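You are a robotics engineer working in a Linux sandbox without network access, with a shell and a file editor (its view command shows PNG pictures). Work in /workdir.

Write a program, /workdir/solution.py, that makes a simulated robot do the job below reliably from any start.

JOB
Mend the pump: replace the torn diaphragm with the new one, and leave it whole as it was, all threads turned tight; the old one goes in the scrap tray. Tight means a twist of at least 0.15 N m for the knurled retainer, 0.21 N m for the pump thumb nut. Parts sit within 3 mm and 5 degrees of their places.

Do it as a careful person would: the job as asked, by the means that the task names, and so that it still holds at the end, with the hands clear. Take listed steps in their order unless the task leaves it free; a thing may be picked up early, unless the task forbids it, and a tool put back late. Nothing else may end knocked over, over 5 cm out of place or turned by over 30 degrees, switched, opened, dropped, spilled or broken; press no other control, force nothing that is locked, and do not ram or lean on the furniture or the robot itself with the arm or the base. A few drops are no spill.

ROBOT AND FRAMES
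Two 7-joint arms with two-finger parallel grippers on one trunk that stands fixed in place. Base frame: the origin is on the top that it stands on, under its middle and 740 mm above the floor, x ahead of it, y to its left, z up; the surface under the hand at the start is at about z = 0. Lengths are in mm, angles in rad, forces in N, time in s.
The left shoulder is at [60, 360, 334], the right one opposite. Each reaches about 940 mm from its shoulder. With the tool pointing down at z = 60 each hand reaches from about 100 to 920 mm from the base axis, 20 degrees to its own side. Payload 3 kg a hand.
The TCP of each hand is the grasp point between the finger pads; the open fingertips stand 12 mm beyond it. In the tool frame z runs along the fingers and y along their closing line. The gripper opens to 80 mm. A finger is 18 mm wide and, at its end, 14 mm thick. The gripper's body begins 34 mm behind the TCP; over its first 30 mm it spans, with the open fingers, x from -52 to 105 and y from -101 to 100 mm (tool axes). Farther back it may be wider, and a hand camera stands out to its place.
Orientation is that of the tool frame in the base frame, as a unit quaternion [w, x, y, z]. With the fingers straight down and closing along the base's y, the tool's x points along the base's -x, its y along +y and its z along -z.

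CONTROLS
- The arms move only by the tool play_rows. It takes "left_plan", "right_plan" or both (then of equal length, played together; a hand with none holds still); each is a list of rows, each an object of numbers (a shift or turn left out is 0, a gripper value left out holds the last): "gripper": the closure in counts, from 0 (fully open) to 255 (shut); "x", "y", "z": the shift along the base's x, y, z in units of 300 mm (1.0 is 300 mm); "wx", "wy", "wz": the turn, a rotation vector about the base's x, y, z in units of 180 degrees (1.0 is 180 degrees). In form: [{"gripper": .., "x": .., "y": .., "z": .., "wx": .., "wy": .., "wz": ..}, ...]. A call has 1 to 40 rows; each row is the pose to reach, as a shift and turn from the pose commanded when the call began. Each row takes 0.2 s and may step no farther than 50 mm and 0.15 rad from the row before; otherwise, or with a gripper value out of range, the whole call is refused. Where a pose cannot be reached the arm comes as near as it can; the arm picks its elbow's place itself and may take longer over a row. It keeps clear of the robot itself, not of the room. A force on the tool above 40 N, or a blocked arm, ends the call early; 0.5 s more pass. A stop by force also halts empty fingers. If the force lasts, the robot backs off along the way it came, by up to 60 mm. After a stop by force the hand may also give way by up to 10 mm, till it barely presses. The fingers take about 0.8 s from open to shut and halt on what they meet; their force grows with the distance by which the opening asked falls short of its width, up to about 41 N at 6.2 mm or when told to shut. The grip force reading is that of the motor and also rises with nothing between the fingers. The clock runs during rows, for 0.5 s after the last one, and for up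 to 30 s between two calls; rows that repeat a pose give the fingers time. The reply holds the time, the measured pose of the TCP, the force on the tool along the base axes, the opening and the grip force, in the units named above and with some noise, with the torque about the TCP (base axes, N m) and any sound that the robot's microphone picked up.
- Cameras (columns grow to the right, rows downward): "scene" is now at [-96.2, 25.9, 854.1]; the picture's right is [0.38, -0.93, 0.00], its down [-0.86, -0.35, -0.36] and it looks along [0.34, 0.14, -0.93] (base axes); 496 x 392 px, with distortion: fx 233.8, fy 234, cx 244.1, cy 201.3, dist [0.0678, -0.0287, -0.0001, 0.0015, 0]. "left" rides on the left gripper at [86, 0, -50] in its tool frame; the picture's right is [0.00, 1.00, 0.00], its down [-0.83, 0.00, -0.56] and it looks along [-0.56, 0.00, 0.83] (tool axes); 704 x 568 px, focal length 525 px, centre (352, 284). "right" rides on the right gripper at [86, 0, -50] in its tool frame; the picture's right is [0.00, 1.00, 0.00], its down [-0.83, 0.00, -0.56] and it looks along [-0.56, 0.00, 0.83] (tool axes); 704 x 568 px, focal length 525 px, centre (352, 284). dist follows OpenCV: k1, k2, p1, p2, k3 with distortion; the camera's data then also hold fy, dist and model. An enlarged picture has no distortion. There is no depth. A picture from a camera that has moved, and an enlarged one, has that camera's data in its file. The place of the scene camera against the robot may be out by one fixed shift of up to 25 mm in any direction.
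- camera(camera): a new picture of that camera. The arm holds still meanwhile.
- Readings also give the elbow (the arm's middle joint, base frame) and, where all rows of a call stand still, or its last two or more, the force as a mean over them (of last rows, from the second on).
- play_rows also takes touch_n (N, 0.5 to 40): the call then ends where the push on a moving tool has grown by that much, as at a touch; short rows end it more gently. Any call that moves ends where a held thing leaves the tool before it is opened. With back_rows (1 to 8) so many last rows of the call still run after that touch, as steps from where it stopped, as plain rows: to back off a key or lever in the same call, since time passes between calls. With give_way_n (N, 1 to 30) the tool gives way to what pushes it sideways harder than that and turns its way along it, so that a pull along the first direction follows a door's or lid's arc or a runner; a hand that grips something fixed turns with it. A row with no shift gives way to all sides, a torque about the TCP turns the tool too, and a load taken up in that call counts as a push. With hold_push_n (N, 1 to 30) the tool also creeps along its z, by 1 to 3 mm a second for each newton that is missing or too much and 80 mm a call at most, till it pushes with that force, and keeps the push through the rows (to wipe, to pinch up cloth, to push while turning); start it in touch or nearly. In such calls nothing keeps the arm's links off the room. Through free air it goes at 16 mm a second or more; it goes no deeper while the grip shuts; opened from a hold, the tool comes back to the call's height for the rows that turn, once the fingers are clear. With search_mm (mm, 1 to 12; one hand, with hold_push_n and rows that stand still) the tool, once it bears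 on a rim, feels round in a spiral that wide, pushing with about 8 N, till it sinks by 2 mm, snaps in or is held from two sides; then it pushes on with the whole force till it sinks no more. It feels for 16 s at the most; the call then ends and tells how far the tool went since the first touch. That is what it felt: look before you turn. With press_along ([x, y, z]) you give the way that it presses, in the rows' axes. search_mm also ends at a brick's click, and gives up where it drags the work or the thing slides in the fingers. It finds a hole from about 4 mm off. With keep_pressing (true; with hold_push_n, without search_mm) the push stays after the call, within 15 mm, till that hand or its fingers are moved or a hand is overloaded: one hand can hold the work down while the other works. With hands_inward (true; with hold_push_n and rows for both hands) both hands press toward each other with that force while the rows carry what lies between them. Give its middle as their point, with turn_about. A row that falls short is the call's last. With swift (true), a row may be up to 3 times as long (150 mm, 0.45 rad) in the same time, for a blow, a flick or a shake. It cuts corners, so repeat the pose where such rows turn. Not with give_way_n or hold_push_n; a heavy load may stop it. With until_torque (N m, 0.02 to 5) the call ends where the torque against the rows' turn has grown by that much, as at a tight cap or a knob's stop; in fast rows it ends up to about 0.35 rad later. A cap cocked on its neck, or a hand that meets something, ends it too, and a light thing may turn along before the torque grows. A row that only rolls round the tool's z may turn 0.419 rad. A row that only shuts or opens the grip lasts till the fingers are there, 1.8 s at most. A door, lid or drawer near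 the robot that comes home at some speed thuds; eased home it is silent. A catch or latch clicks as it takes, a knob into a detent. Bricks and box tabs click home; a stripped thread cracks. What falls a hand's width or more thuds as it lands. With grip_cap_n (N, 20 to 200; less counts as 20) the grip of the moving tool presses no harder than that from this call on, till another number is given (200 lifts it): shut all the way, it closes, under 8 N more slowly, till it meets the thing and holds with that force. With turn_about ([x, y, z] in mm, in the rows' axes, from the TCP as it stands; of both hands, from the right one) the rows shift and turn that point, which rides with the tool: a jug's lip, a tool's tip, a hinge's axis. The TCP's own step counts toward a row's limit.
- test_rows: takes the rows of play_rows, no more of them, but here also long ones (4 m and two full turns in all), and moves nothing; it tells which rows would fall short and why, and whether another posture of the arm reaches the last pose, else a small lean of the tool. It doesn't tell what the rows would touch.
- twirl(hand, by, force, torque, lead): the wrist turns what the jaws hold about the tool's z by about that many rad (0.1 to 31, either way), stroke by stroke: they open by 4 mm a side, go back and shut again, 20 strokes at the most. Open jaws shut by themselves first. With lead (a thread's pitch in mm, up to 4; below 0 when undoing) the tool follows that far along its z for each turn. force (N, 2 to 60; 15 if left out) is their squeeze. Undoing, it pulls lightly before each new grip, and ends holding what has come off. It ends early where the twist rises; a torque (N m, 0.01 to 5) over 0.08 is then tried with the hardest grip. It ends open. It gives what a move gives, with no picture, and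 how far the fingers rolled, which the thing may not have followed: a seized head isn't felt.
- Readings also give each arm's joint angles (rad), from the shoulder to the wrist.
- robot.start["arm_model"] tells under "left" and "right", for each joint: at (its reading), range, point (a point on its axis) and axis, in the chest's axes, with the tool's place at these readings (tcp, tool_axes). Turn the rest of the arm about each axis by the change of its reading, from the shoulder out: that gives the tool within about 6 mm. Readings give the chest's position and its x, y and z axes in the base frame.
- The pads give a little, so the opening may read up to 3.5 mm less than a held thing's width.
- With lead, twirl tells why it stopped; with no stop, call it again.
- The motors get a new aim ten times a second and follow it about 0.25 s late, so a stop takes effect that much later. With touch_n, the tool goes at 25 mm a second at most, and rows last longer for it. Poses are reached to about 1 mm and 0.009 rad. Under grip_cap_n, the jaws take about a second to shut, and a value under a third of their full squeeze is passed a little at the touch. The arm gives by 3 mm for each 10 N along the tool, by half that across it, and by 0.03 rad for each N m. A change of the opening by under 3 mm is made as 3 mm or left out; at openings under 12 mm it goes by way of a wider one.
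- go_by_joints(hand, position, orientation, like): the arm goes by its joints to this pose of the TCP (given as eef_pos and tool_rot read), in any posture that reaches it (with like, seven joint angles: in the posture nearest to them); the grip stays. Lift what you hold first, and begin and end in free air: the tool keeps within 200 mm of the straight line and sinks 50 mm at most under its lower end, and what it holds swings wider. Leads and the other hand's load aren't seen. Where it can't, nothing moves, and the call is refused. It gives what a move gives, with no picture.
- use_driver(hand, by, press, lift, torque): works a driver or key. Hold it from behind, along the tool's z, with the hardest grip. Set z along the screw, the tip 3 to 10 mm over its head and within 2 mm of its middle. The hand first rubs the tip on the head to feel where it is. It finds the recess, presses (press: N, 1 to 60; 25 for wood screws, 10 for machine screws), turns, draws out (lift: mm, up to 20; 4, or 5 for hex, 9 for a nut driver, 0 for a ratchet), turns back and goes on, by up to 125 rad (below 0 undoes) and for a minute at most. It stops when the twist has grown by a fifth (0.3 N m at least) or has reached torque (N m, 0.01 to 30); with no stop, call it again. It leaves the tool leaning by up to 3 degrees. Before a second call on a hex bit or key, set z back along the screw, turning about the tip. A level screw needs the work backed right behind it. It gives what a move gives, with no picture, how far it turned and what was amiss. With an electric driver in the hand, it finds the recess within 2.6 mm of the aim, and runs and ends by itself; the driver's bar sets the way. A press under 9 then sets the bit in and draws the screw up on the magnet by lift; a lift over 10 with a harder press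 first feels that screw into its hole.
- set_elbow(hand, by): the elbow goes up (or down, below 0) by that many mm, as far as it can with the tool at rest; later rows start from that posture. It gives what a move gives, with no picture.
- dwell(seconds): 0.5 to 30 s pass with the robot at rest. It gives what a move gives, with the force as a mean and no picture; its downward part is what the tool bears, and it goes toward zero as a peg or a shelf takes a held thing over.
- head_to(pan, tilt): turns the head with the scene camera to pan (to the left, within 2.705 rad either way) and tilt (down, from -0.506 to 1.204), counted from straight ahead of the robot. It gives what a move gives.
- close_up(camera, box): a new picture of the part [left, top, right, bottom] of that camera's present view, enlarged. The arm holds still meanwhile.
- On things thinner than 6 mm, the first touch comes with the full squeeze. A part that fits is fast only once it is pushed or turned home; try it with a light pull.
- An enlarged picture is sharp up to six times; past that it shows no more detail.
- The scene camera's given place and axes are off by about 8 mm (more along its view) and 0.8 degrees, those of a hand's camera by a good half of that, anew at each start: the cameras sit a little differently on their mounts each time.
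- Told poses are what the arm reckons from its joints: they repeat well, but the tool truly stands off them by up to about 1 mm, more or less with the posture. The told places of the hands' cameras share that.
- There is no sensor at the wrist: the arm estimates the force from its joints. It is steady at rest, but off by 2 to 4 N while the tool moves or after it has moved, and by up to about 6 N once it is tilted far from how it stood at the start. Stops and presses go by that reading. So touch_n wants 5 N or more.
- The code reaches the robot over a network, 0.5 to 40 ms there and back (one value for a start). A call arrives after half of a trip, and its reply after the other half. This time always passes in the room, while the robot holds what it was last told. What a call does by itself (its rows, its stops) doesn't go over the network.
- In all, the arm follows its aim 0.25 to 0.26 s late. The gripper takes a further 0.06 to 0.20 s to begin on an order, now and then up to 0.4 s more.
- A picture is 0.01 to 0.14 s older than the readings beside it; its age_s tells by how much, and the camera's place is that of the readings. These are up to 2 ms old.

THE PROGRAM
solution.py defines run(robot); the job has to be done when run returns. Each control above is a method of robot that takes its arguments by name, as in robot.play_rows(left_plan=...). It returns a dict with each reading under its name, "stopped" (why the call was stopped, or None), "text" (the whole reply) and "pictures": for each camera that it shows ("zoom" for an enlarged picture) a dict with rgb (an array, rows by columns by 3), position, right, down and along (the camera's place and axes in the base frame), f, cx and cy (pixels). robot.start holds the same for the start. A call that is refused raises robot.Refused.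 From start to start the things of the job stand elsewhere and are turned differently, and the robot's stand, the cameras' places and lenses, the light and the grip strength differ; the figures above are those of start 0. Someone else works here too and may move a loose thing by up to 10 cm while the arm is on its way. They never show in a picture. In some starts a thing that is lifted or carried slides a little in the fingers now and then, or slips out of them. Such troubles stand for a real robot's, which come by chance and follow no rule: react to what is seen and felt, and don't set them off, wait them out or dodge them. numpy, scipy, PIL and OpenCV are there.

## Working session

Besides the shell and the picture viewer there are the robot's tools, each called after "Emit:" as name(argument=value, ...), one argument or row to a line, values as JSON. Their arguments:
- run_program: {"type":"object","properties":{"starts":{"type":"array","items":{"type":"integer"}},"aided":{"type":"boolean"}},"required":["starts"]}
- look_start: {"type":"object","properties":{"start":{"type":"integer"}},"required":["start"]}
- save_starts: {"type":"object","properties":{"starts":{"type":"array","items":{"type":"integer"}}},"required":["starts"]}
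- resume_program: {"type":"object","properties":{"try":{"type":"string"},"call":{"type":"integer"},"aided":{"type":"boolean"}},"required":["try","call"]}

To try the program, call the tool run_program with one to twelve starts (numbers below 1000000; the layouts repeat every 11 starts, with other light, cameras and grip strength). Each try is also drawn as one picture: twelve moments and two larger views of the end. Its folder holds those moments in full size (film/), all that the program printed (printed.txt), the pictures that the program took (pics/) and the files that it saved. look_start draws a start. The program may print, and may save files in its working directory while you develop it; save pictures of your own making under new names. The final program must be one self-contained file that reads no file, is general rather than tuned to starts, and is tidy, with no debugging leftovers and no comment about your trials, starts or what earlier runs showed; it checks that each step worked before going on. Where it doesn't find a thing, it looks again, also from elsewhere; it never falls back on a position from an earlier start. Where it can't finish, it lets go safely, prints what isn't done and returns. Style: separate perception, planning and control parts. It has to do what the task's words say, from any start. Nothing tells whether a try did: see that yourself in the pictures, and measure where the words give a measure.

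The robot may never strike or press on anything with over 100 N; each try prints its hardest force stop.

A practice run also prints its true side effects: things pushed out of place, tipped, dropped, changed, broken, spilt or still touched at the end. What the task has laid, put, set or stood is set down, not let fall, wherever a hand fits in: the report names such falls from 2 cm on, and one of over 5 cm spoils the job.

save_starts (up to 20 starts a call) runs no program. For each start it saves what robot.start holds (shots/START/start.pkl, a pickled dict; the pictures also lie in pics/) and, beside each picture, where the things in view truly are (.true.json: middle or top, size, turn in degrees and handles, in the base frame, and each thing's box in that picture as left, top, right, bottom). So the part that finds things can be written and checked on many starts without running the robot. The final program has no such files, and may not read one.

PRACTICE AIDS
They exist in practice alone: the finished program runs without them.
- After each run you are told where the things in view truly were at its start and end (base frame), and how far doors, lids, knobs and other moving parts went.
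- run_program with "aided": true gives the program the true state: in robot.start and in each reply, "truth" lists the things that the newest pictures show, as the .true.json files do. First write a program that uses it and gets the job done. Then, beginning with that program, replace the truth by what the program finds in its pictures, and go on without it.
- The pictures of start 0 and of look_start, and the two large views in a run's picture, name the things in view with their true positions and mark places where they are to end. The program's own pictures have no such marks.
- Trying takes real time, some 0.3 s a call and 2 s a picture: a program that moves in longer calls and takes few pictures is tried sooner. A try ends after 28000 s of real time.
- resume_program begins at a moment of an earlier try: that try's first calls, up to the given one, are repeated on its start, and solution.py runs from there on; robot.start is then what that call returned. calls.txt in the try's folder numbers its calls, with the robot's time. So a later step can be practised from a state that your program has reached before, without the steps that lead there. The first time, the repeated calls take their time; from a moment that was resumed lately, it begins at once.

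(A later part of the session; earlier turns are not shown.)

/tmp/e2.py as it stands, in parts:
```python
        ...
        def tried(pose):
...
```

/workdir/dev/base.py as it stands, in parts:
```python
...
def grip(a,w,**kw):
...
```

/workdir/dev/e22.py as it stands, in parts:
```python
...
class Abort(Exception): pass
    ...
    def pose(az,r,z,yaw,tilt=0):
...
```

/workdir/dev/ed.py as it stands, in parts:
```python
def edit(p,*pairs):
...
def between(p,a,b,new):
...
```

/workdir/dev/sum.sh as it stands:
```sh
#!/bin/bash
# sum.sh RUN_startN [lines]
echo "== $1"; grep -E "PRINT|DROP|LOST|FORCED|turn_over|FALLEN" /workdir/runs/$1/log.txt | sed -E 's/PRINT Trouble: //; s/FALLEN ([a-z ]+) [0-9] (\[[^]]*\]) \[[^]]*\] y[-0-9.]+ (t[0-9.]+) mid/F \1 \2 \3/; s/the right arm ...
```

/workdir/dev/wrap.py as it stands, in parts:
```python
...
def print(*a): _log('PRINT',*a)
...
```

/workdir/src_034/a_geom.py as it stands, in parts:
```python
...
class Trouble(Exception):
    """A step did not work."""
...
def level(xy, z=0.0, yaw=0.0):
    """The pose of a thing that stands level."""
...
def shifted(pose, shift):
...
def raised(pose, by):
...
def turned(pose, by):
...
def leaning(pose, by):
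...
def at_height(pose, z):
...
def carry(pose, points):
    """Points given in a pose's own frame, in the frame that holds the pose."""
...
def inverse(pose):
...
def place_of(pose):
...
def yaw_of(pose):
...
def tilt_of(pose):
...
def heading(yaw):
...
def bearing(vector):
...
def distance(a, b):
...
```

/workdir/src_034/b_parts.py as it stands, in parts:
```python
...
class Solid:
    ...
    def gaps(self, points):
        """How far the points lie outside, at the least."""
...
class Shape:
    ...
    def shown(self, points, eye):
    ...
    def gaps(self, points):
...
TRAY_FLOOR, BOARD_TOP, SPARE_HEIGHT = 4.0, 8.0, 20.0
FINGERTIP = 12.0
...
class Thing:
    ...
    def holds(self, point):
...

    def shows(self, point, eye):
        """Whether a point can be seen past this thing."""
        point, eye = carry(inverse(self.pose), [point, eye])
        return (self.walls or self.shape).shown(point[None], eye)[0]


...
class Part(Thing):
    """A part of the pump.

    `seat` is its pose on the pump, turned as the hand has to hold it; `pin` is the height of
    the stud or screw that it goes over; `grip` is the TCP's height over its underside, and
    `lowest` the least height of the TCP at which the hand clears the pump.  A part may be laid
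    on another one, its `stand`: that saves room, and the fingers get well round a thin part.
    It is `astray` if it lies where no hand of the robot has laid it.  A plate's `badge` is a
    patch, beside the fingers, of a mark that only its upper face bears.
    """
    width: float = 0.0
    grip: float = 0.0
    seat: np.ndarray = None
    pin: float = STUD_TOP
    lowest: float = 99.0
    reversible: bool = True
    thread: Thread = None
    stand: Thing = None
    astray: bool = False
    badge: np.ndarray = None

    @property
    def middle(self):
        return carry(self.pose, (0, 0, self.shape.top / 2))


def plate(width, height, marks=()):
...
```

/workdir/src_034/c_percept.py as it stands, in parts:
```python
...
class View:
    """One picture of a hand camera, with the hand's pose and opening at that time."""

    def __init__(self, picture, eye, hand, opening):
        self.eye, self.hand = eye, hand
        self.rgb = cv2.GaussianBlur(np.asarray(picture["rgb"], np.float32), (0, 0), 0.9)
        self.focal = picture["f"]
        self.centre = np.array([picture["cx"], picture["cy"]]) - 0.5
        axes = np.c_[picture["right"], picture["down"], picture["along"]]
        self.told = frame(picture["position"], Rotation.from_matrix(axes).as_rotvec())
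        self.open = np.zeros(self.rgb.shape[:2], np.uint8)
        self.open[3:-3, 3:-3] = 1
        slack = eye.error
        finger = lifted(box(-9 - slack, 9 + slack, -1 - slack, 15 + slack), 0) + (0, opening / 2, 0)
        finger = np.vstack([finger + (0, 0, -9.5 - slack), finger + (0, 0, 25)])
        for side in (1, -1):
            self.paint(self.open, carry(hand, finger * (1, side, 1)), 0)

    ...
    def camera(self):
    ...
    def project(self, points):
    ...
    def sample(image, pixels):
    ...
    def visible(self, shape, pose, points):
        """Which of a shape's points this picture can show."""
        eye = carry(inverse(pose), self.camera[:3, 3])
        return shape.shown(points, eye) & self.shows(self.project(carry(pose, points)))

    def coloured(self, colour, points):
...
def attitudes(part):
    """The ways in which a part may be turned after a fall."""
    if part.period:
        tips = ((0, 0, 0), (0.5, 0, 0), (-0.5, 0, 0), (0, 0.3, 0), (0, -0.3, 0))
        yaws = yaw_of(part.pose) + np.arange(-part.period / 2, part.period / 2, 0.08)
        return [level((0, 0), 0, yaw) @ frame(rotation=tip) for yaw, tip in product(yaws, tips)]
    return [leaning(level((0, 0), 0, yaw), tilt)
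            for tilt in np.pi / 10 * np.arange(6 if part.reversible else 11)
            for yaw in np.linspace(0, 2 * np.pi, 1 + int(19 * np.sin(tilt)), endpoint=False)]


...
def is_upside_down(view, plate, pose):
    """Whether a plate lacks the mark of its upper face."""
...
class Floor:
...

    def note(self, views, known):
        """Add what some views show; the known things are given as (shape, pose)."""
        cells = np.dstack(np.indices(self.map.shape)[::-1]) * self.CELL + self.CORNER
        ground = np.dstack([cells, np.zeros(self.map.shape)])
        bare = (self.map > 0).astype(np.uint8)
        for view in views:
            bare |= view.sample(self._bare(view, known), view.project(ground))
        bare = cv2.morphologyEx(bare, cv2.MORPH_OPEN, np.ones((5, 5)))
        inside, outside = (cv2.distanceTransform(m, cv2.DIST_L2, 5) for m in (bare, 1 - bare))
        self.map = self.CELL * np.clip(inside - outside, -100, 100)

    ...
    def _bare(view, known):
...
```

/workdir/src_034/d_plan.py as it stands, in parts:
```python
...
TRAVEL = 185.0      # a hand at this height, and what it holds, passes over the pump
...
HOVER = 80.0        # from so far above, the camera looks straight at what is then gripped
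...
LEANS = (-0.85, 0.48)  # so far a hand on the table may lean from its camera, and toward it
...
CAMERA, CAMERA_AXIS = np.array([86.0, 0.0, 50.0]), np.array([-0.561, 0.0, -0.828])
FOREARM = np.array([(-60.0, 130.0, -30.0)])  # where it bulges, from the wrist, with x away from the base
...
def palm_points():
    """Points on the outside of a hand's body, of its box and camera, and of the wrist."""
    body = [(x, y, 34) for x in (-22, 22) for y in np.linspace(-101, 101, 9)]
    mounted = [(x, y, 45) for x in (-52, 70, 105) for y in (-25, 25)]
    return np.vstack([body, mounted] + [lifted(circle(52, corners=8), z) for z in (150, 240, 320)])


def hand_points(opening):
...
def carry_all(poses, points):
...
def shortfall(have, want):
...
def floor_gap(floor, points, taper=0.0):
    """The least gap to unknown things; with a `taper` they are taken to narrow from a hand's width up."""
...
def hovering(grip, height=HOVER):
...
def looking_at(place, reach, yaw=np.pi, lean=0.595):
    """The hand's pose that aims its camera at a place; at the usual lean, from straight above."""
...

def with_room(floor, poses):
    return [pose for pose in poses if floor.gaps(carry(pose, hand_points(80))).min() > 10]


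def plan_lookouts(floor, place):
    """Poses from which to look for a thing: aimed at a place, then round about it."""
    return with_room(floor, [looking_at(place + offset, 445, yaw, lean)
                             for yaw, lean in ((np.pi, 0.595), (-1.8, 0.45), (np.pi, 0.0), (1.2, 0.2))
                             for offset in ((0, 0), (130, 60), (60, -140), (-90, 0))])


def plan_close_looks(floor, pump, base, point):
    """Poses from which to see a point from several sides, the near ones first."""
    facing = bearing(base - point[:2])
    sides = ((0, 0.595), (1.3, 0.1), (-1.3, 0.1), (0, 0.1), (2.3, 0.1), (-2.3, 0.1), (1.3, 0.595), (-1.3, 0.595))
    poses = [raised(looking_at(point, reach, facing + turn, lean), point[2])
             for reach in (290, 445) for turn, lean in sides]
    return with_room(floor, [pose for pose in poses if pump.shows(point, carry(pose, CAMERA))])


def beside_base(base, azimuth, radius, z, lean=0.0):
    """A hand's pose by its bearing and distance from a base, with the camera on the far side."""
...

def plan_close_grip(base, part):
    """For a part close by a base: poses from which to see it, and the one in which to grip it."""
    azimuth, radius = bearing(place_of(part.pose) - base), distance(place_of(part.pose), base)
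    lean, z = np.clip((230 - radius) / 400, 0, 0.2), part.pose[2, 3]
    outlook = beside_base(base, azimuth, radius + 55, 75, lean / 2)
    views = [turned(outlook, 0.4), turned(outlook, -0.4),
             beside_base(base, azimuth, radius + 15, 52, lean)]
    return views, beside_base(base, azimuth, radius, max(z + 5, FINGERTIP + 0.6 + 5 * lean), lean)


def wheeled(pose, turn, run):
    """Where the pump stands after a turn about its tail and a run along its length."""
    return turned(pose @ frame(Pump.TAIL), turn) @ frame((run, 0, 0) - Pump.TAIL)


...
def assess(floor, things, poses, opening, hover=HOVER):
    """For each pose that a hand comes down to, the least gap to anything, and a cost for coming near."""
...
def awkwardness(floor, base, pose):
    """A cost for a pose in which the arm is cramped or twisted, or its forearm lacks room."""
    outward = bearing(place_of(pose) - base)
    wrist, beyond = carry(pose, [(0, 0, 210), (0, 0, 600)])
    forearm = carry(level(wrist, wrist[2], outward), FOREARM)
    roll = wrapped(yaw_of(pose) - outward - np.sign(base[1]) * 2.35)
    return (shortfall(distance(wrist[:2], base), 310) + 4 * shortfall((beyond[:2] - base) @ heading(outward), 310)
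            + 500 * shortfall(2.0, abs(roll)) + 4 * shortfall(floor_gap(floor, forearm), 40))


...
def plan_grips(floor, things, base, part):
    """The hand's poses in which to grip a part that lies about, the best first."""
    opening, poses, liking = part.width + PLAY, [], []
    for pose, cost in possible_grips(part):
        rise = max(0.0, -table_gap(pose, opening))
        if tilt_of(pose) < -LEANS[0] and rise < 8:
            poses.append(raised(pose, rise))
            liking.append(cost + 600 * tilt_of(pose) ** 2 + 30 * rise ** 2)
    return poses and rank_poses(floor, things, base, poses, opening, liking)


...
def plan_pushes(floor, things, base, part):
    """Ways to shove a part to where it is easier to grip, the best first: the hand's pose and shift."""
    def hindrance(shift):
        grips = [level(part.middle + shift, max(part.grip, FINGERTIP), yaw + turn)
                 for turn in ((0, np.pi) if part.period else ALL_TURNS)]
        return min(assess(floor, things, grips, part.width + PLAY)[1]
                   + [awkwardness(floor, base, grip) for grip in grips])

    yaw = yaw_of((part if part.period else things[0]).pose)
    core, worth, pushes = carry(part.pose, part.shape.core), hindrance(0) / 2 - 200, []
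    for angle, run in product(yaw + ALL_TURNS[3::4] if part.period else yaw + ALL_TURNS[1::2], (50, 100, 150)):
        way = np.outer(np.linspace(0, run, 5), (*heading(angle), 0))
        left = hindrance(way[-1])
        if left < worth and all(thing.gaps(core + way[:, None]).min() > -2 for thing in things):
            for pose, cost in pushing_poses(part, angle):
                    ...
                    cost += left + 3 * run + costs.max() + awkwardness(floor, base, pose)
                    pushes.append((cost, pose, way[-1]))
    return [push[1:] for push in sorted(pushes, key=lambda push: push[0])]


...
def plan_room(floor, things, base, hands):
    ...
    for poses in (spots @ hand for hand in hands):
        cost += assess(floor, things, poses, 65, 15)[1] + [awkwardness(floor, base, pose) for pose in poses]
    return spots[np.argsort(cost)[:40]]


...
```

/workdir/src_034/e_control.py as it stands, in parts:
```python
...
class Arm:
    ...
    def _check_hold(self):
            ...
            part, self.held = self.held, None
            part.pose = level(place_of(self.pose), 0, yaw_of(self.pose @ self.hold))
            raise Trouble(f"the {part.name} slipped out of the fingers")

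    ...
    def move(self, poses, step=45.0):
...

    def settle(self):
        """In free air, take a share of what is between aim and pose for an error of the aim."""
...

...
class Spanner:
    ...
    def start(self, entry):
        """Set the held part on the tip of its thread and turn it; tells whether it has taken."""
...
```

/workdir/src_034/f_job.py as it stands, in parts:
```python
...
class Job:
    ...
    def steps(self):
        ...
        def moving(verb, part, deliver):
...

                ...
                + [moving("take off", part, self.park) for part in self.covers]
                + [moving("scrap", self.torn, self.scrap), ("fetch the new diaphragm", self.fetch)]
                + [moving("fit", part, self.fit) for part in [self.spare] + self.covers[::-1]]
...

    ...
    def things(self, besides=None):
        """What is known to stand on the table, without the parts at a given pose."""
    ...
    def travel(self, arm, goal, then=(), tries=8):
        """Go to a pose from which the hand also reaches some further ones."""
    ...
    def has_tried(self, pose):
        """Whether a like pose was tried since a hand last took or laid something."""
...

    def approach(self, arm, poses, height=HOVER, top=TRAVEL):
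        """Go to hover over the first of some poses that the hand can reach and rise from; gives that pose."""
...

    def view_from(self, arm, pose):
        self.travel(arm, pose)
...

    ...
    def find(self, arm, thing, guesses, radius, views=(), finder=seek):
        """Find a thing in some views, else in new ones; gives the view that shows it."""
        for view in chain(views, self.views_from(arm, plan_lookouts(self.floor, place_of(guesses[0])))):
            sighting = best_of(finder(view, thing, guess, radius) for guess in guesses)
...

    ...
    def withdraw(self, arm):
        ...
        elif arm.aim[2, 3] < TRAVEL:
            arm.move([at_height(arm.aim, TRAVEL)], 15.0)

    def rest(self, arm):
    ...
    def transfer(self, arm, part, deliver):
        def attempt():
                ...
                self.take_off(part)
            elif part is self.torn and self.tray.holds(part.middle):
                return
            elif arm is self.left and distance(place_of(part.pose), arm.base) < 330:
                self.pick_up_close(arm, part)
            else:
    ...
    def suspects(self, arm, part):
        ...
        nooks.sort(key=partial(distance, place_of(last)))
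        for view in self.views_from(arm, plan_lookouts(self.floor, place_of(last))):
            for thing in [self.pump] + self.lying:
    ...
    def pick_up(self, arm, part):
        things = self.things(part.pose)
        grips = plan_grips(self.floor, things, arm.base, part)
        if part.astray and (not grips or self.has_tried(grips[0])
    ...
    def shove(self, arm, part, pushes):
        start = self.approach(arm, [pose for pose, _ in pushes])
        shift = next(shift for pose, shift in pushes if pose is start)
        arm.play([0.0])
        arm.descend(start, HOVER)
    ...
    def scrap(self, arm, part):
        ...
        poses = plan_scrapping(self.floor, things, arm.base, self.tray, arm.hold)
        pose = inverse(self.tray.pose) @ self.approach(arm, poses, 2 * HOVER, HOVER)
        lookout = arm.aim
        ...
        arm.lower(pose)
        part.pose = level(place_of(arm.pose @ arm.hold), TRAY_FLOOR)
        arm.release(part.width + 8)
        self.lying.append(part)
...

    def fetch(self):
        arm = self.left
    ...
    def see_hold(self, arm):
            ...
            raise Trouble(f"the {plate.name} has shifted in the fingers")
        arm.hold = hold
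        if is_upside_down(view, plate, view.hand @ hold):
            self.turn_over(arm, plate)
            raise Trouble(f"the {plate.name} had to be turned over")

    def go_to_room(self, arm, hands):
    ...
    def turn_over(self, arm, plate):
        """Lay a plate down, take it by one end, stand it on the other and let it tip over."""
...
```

```bash
cd /workdir; cat > /tmp/e1.py <<'EOF'
exec(open('dev/ed.py').read())
edit('src/b_parts.py',
('''    def shows(self, point, eye):
        """Whether a point can be seen past this thing."""
        point, eye = carry(inverse(self.pose), [point, eye])
        return (self.walls or self.shape).shown(point[None], eye)[0]
''','''    def shows(self, points, eye):
        """Which points can be seen past this thing."""
        own = inverse(self.pose)
        return (self.walls or self.shape).shown(carry(own, points), carry(own, eye))
'''),
('''    It is `astray` if it lies where no hand of the robot has laid it.  A plate's `badge` is a
    patch, beside the fingers, of a mark that only its upper face bears.
''','''    It is `astray` if it lies where no hand of the robot has laid it, and `dropped` once it has
    slipped out of the fingers.  A plate's `badge` is a patch, beside the fingers, of a mark that
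    only its upper face bears.
'''),
('''    astray: bool = False
''','''    astray: bool = False
    dropped: bool = False
'''))
edit('src/e_control.py',
('''            part.pose = level(place_of(self.pose), 0, yaw_of(self.pose @ self.hold))
''','''            part.pose, part.dropped = level(place_of(self.pose), 0, yaw_of(self.pose @ self.hold)), True
'''),
('''    def settle(self):''','''    def rise(self, height):
        """Go up to a height, and away from the base if the arm has no room for it there."""
        outward = np.r_[heading(bearing(place_of(self.aim) - self.base)), 0]
        ways = [[shifted(at_height(self.aim, height), aside * outward)] for aside in (0, 30, 60, 100)]
        self.move(next(filter(self.reaches, ways), ways[0]), 15.0)

    def settle(self):'''))
edit('src/d_plan.py',
('''    body = [(x, y, 34) for x in (-22, 22) for y in np.linspace(-101, 101, 9)]
''','''    body = list(product((-22, 22), np.linspace(-101, 101, 9), [34]))
    body += product((-22, 22), np.linspace(-101, 101, 5), [95])
'''),
('''def with_room(floor, poses):
    return [pose for pose in poses if floor.gaps(carry(pose, hand_points(80))).min() > 10]


def plan_lookouts(floor, place):
    """Poses from which to look for a thing: aimed at a place, then round about it."""
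    return with_room(floor, [looking_at(place + offset, 445, yaw, lean)
                             for yaw, lean in ((np.pi, 0.595), (-1.8, 0.45), (np.pi, 0.0), (1.2, 0.2))
                             for offset in ((0, 0), (130, 60), (60, -140), (-90, 0))])
''','''def forearm_gap(floor, base, pose):
    wrist = carry(pose, (0, 0, 210))
    return floor_gap(floor, carry(level(wrist, wrist[2], bearing(place_of(pose) - base)), FOREARM))


def with_room(floor, base, poses):
    return [pose for pose in poses
            if min(floor.gaps(carry(pose, hand_points(80))).min(), forearm_gap(floor, base, pose)) > 10]


def plan_lookouts(floor, base, place):
    """Poses from which to look for a thing: aimed at a place, then round about it."""
    poses = [looking_at(place + offset, 445, yaw, lean)
             for yaw, lean in ((np.pi, 0.595), (-1.8, 0.45), (np.pi, 0.0), (1.2, 0.2))
             for offset in ((0, 0), (130, 60), (60, -140), (-90, 0))]
    return with_room(floor, base, poses)
'''),
('''    return with_room(floor, [pose for pose in poses if pump.shows(point, carry(pose, CAMERA))])
''','''    return with_room(floor, base, [pose for pose in poses if pump.shows([point], carry(pose, CAMERA))[0]])
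'''),
('''    forearm = carry(level(wrist, wrist[2], outward), FOREARM)
''',''),
('''4 * shortfall(floor_gap(floor, forearm), 40))''','''4 * shortfall(forearm_gap(floor, base, pose), 40))'''),
('''        if tilt_of(pose) < -LEANS[0] and rise < 8:
            poses.append(raised(pose, rise))
            liking.append(cost + 600 * tilt_of(pose) ** 2 + 30 * rise ** 2)
''','''        if tilt_of(pose) > -LEANS[0] or rise > 8:
            continue
        overlap = part.middle[2] + FINGERTIP - pose[2, 3] - rise
        for more in [0] + [more for more in (4, 8) if part.astray and more <= overlap + 0.5]:
            poses.append(raised(pose, rise + more))
            liking.append(cost + 600 * tilt_of(pose) ** 2 + 30 * (rise + more) ** 2)
'''),
('''    """Ways to shove a part to where it is easier to grip, the best first: the hand's pose and shift."""''',
 '''    """Ways for a hand to shove a part to where it is easier to grip, the best first."""'''),
('''                    pushes.append((cost, pose, way[-1]))
    return [push[1:] for push in sorted(pushes, key=lambda push: push[0])]
''','''                    pushes.append((cost, [pose, shifted(pose, way[-1])]))
    return [way for _, way in sorted(pushes, key=lambda push: push[0])]
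'''),
('''        cost += assess(floor, things, poses, 65, 15)[1] + [awkwardness(floor, base, pose) for pose in poses]
''','''        cost += assess(floor, things, poses, 65, 15)[1] + [awkwardness(floor, base, pose) for pose in poses]
        cost += 3 * shortfall(floor_gap(floor, carry_all(poses, palm_points())), 45)
'''))
between('src/d_plan.py','def plan_close_grip(','def wheeled(','''def plan_close_views(base, part):
    """Poses from which to see a part that lies close by a base."""
    azimuth, radius = bearing(place_of(part.pose) - base), distance(place_of(part.pose), base)
    outlook = beside_base(base, azimuth, radius + 55, 75, lean_at(radius) / 2)
    return [turned(outlook, 0.4), turned(outlook, -0.4),
            beside_base(base, azimuth, radius + 15, 52, lean_at(radius))]


def plan_close_grips(base, part):
    """Poses in which to grip a part on or by the spares board, those most across its axis first."""
    way, height = part.middle[:2] - base, part.middle[2]
    lean, ground = lean_at(np.linalg.norm(way)), BOARD_TOP * (height > BOARD_TOP - 1)
    z = max(height + 3, ground + FINGERTIP + 0.6 + 5 * lean)
    grips = [leaning(level(part.middle, z, bearing(way) + turn), lean) for turn in (0, 0.2, -0.2, 0.4, -0.4)]
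    return sorted(grips, key=lambda grip: round(abs(grip[:3, 1] @ part.pose[:3, 2]), 2))


''')
edit('src/d_plan.py',('''def plan_close_views(''','''def lean_at(radius):
    """How far a hand has to lean at some distance from its base."""
    return np.clip((230 - radius) / 400, 0, 0.2)


def plan_close_views('''))
edit('src/c_percept.py',
('''    """One picture of a hand camera, with the hand's pose and opening at that time."""
''','''    """One picture of a hand camera, with the hand's pose and opening at that time.

    `screens` are things that may hide what is looked for.
    """
'''),
('''        self.eye, self.hand = eye, hand
''','''        self.eye, self.hand, self.screens = eye, hand, []
'''),
('''        eye = carry(inverse(pose), self.camera[:3, 3])
        return shape.shown(points, eye) & self.shows(self.project(carry(pose, points)))
''','''        eye, placed = self.camera[:3, 3], carry(pose, points)
        return np.all([shape.shown(points, carry(inverse(pose), eye)), self.shows(self.project(placed))]
                      + [thing.shows(placed, eye) for thing in self.screens], 0)
'''),
('''    def note(self, views, known):
        """Add what some views show; the known things are given as (shape, pose)."""
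''','''    def note(self, views, known, place=(0, 0), radius=np.inf):
        """Add what some views show round a place; the known things are given as (shape, pose)."""
'''),
('''        bare = (self.map > 0).astype(np.uint8)
        for view in views:
            bare |= view.sample(self._bare(view, known), view.project(ground))
''','''        bare, near = (self.map > 0).astype(np.uint8), np.linalg.norm(cells - place, axis=2) < radius
        for view in views:
            bare |= view.sample(self._bare(view, known), view.project(ground)) & near
'''))
edit('src/f_job.py',
('''plan_lookouts(self.floor, place_of(guesses[0]))''','''plan_lookouts(self.floor, arm.base, place_of(guesses[0]))'''),
('''plan_lookouts(self.floor, place_of(last))''','''plan_lookouts(self.floor, arm.base, place_of(last))'''),
('''            arm.move([at_height(arm.aim, TRAVEL)], 15.0)
''','''            arm.rise(TRAVEL)
'''),
('''            elif part is self.torn and self.tray.holds(part.middle):
                return
''','''            elif part is self.torn and self.tray.holds(part.middle) and not part.dropped:
                return
'''),
('''moving("scrap", self.torn, self.scrap), (''','''("scrap the torn diaphragm", self.discard), ('''),
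('''        part.pose = level(place_of(arm.pose @ arm.hold), TRAY_FLOOR)
''','''        part.pose, part.dropped = level(place_of(arm.pose @ arm.hold), TRAY_FLOOR), False
'''),
('''    def fetch(self):''','''    def discard(self):
        try:
            self.transfer(self.right, self.torn, self.scrap)
        except Lost:
            if self.right.held or not self.tray.holds(self.torn.middle):
                raise
            print("The torn diaphragm has fallen into the tray and stays as it lies.")

    def fetch(self):'''),
('''            if part.period:
                self.see_hold(arm)
            if Spanner''','''            if part.period:
                view = self.see_hold(arm)
                if part.dropped and is_upside_down(view, part, view.hand @ arm.hold):
                    self.turn_over(arm, part)
                    raise Trouble(f"the {part.name} had to be turned over")
            if Spanner'''),
('''        arm.hold = hold
        if is_upside_down(view, plate, view.hand @ hold):
            self.turn_over(arm, plate)
            raise Trouble(f"the {plate.name} had to be turned over")
''','''        arm.hold = hold
        return view
'''),
('''        things = self.things(part.pose)
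        grips''','''        things = [thing for thing in self.things(None if part.astray else part.pose) if thing is not part]
        grips'''),
('''        start = self.approach(arm, [pose for pose, _ in pushes])
        shift = next(shift for pose, shift in pushes if pose is start)
''','''        start, end = self.approach_way(arm, pushes)
        shift = end[:3, 3] - start[:3, 3]
'''))
between('src/f_job.py','    def approach(','    def view_from(','''    def approach_way(self, arm, ways, height=HOVER, top=TRAVEL):
        """Go to hover over the start of the first way that the hand can go and rise from; gives that way."""
        for way in sorted(ways, key=lambda way: self.has_tried(way[0]))[:24]:
            self.tried.append(way[0])
            with suppress(Unreachable):
                self.travel(arm, hovering(way[0], height), way + [at_height(way[-1], top)],
                            tries=8 if len(ways) == 1 else 3)
                return way
        raise Trouble(f"the {arm.side} arm does not reach {np.round(ways[0][0][:3, 3])}")

    def approach(self, arm, poses, **heights):
        return self.approach_way(arm, [[pose] for pose in poses], **heights)[0]

''')
edit('src/f_job.py',('self.approach(arm, poses, 2 * HOVER, HOVER)','self.approach(arm, poses, height=2 * HOVER, top=HOVER)'))
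EOF
python3 /tmp/e1.py; cat dev/mock.py | head -80; dev/sum.sh 034_start86 12;  . dev/w.sh; w 034_start86 700 760 170 45
```

```text
import glob,pickle,time,sys
exec(''.join(open(f).read() for f in sorted(glob.glob('/workdir/src/*.py'))))
W=pickle.load(open('/workdir/dev/worlds.pkl','rb')); K=int(sys.argv[1]) if len(sys.argv)>1 else 3
mount,table,PP,TP,d,T=W[K]
class Robot:
    class Refused(Exception): pass
    def __init__(s):
        s.start=pickle.load(open('/workdir/shots/%d/start.pkl'%K,'rb')); s.t=0; s.n=0
        s.P={h:frame(s.start[h+'_eef_pos'],Rotation.from_quat(np.roll(s.start[h+'_tool_rot'],-1)).as_rotvec()) for h in('left','right')}; s.w={'left':80,'right':80}; s.tw=0
    def rep(s,stop=None):
        r={'stopped':stop,'text':'every row is in reach','t':s.t}
        for h,P in s.P.items():
            H=P@Arm.TOOL; az=bearing(place_of(H)-BASES[h]); q=wrapped((az-yaw_of(H)+np.pi)*(1 if h=='right' else -1),-0.785)
            r.update({h+'_eef_pos':P[:3,3].tolist(),h+'_tool_rot':np.roll(Rotation.from_matrix(P[:3,:3]).as_quat(),1).tolist(),h+'_opening':s.w[h],h+'_torque':[0,0,s.tw],h+'_joint angles':[0]*6+[q]})
        return r
    def play_rows(s,**k):
        h='left' if 'left_plan' in k else 'right'; rows=k[h+'_plan']; assert 1<=len(rows)<=40,len(rows); P0=prev=s.P[h]; s.n+=1
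        if 'until_torque' in k:
            s.tq=getattr(s,'tq',0)+1
            if s.tq%8>4: s.t+=1; return s.rep('as asked: torque')
        for r in rows:
            P=np.eye(4); P[:3,3]=P0[:3,3]+300*np.array([r.get(a,0) for a in'xyz']); P[:3,:3]=cv2.Rodrigues(np.pi*np.array([r.get(a,0.) for a in('wx','wy','wz')]))[0]@P0[:3,:3]
            w=turn_between(prev,P); a=np.linalg.norm(w); dd=distance(P[:3,3],prev[:3,3]); assert dd<=50,dd
            assert a<=0.15 or (a<0.419 and np.hypot(*w[:2])<0.01 and dd<1),(w,dd)
            prev=P; s.t+=0.2
            if 'gripper' in r: s.w[h]=80*(1-r['gripper']/255)
        s.tw=0.3 if 'until_torque' in k else 0
        s.P[h]=P; s.t+=0.5; return s.rep()
    def test_rows(s,**k): assert len(list(k.values())[0])<=40; return s.rep()
    def go_by_joints(s,hand,position,orientation,like): s.P[hand]=frame(position,Rotation.from_quat(np.roll(orientation,-1)).as_rotvec()); s.t+=2; return s.rep()
    def camera(s,camera):
        s.pics=getattr(s,'pics',0)+1; p,_=pickle.load(open(d+'/survey%s.pkl'%'AB'[s.pics%2==0],'rb')); return {'pictures':{camera:p}}
def seek_near(view,thing,guess,radius=12): return Sighting(guess,1,[])
def seek(view,thing,guess,radius,avoid=()): return Sighting(TP if thing.name=='scrap tray' else guess,1,None)
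def first_sight(view,thing,guess,radius): view.eye.mount=mount; return Sighting(PP if thing.name=='pump' else level((200,490),20),1,None)
def calibrate(s,thing,h): return thing.pose
def confirm(*a): return True
def in_hand(view,p,hold): return hold
def is_upside_down(*a): return False
Job.find.__defaults__=((),seek)
Arm.expect_width=lambda s,w,m=0:None; Arm._check_hold=lambda s:None
def lower(s,g,touch=7):
    h=g[2,3]
    f=sys._getframe(1); n=f.f_code.co_name
    z={'descend':h,'scrap':h,'slip_on':h,'start':h+4,'push_home':h+5,'lay':f.f_locals.get('pose',np.eye(4))[2,3]}[n]
    s.move([at_height(g,z)],2.0); return z>h
Arm.lower=lower
Arm.pulls_free=lambda s: sys._getframe(1).f_code.co_name=='undo' and sys._getframe(1).f_locals['thread'].turns<0.1
R=Robot(); job=Job(R)
for name,step in job.steps():
    t=time.time(); step(); print('%-45s t %.0f calls %d cpu %.1f'%(name,R.t,R.n,time.time()-t),np.round(job.right.aim[:3,3]))
job.finish(); print(R.t,R.pics)
== 034_start86
 324.6 DROP valve plate [ 375. -159. 151.]
 356.4 F valve plate [ 451. -285.] t0.0 [ 417.1 -315.3 4.2] sup 0.12 tint 0.08 [([382, -166, 29.0], -90, 0)]
 378.9 F valve plate [ 375. -159.] t0.0 [ 382. -165.7 27.7] sup 0.67 tint 0.95 [([382, -166, 29.0], -90, 0)]
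 554.4 DROP retainer [290. -90. 185.]
 587.8 F retainer [277. -60.] t0.0 [277.7 -61. 5.6] sup 0.77 tint 0.87 [([278, -61, 7.0], -27, 0)]
 637.4 DROP torn diaphragm [228. 134. 128.]
 713.4 DROP new diaphragm [223. 521. 66.]
 742.8 the new diaphragm is not as expected.
 1126.8 LOST new diaphragm that went wrong too often
 1138.6 the right arm does not reach [221. 499. 27.].
 1156.3 LOST new diaphragm the new diaphragm is nowhere to be seen
 1352.7 DROP chamber plate [ 375. -160. 155.]
 701.9 #349 go_b l 0 [226.0 565.6 96.6] y49.6 t1.6 F [-0.3 -0.8 1.6] w 80.1 [-1.466 0.199 0.719 2.634 2.709 -0.38 0.515]
 703.4 #351 l 5 [267.8 522.4 74.5] y60.9 t1.7 F [0.3 -0.3 1.3] w 80.1 
 705.3 #353 l 7 [267.4 522.4 74.3] y15.2 t1.5 F [0.9 0.7 0.6] w 80.1 
 706.9 #355 l 5 [236.0 497.6 51.9] y38.0 t3.1 F [-0.9 0.1 0.9] w 80.1 
 706.9 measure new diaphragm [220.5 490.3 20.0] y0.0 t0.0 TRUTH [221.0 490.0 20.0] y-97 t0 [-0.8 -1. -5.2]
 708.3 #357 l 2 [221.6 491.5 43.1] y39.0 t3.2 F [-0.2 0.2 2.3] w 80.1 
 710.8 #358 l 10 t [221.1 491.0 25.2] y38.9 t3.2 F [0.0 -0.5 2.6] w 80.1 
 711.9 #359 l 1 [220.4 490.7 24.9] y38.9 t3.2 F [-0.3 -0.5 3.1] w 50.7 
 711.9 took [0.1 0.0 -4.9] y0.0 t3.2
 713.4 #360 l 5 [220.0 490.6 44.3] y38.9 t3.2 F [1.9 0.0 0.8] w 50.7 
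 713.4 DROP new diaphragm [223. 521. 66.]
 714.7 #361 l 4 [225.0 550.5 86.2] y47.5 t1.1 F [1.2 -1.7 0.8] w 55.6 
 714.7 PRINT Trouble: the new diaphragm slipped out of the fingers.
 714.7 recover new diaphragm
 715.8 #362 l 2 [224.9 550.5 86.0] y47.5 t1.1 F [1.1 -1.7 0.8] w 64.7 
 716.7 #363 l 2 [224.9 550.5 86.0] y47.5 t1.1 F [1.2 -1.7 0.9] w 64.7 
 717.6 #364 l 2 [226.0 566.1 96.0] y49.5 t1.5 F [0.7 -0.9 -0.2] w 64.7 
 719.1 #365 go_b l 0 [238.9 663.2 110.8] y14.3 t17.2 F [0.0 -1.0 1.0] w 64.7 [-1.347 0.11 0.565 2.658 2.171 -0.176 0.4]
 720.5 #366 go_b l 0 [283.3 713.0 143.4] y-23.4 t24.8 F [0.9 0.1 0.7] w 64.7 [-1.187 0.019 0.377 2.691 1.599 0.023 0.33]
 722.0 #367 go_b l 0 [322.6 712.0 170.7] y-61.0 t24.4 F [-0.2 -0.5 0.1] w 64.7 [-1.185 -0.072 0.344 2.714 1.096 0.227 0.195]
 723.4 #368 go_b l 0 [330.1 683.6 184.6] y-97.0 t15.5 F [-0.5 -0.8 -0.2] w 64.7 [-0.986 -0.159 0.115 2.742 0.536 0.417 0.101]
 724.9 #369 go_b l 0 [296.4 658.0 189.3] y-128.8 t0.1 F [0.4 -0.7 0.5] w 64.7 [-0.885 -0.25 -0.017 2.77 -0.005 0.62 -0.003]
 724.9 locate new diaphragm
 728.2 #371 l 14 [268.1 551.0 355.9] y-179.5 t34.0 F [0.6 -1.1 -0.2] w 64.7 [-0.672 -0.527 0.131 2.508 -0.248 1.663 -0.527]
 728.2 WATCH new diaphragm [([221.0 496.0 26.0] -97.0 39 [6.0 46.0])]
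 728.2 find new diaphragm [220.8 498.0 20.0] y47.5 t0.0 TRUTH [221.0 496.0 6.0] y-97 t39 [-0.8 -1. -5.2]
 728.2 pick_up_close new diaphragm
 729.6 #373 l 1 [268.1 551.0 355.8] y-179.4 t34.0 F [0.6 -1.0 -0.2] w 79.8 
 733.0 #375 l 14 [296.0 658.8 189.7] y-128.2 t0.3 F [-0.9 -0.7 1.7] w 79.8 [-0.846 -0.251 -0.059 2.772 -0.028 0.616 0.023]
 735.5 #376 go_b l 0 [305.2 717.7 158.9] y-42.3 t25.8 F [1.6 -0.4 0.8] w 79.8 [-1.049 -0.024 0.225 2.702 1.356 0.115 0.251]
 738.0 #377 go_b l 0 [225.6 565.7 96.4] y49.4 t1.5 F [-0.5 -1.7 0.7] w 79.8 [-1.473 0.202 0.728 2.634 2.702 -0.382 0.518]
 739.4 #379 l 4 [263.2 534.1 75.2] y63.8 t1.4 F [-1.2 -0.6 0.8] w 79.8 
 741.3 #381 l 7 [263.3 534.6 75.1] y17.8 t1.5 F [0.7 -0.8 -0.1] w 79.8 
 742.8 #383 l 5 [232.2 507.7 52.1] y41.0 t2.6 F [0.3 -1.2 1.7] w 79.8 
 742.8 PRINT Trouble: the new diaphragm is not as expected.
 742.8 recover new diaphragm
 743.8 #385 l 2 [232.4 507.7 52.0] y40.9 t2.6 F [0.3 -1.2 1.6] w 79.8 
 745.3 #386 l 5 [226.3 566.2 96.5] y49.9 t1.4 F [-0.4 -0.8 0.8] w 79.8 
 746.7 #387 go_b l 0 [239.4 663.2 110.8] y14.5 t17.1 F [-0.3 -0.3 -0.3] w 79.8 [-1.351 0.113 0.567 2.651 2.194 -0.182 0.377]
 748.2 #388 go_b l 0 [283.1 712.8 143.8] y-22.8 t25.1 F [-0.9 1.3 1.2] w 79.8 [-1.248 0.019 0.44 2.688 1.625 0.017 0.312]
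 749.6 #389 go_b l 0 [322.4 712.5 171.3] y-61.1 t24.2 F [-0.8 -0.9 0.1] w 79.8 [-1.244 -0.073 0.407 2.714 1.086 0.223 0.204]
 751.0 #390 go_b l 0 [329.4 683.3 184.7] y-96.8 t15.6 F [0.1 0.1 1.4] w 79.8 [-0.993 -0.162 0.122 2.745 0.543 0.414 0.099]
 752.5 #391 go_b l 0 [296.4 658.6 190.0] y-128.3 t0.1 F [0.8 -0.3 0.5] w 79.8 [-0.88 -0.251 -0.023 2.768 -0.007 0.623 0.005]
 752.5 locate new diaphragm
 755.9 #393 l 14 [263.5 498.0 355.0] y179.9 t34.0 F [-0.7 -0.1 -0.3] w 79.8 [-0.588 -0.623 0.166 2.573 -0.168 1.719 -0.461]
```

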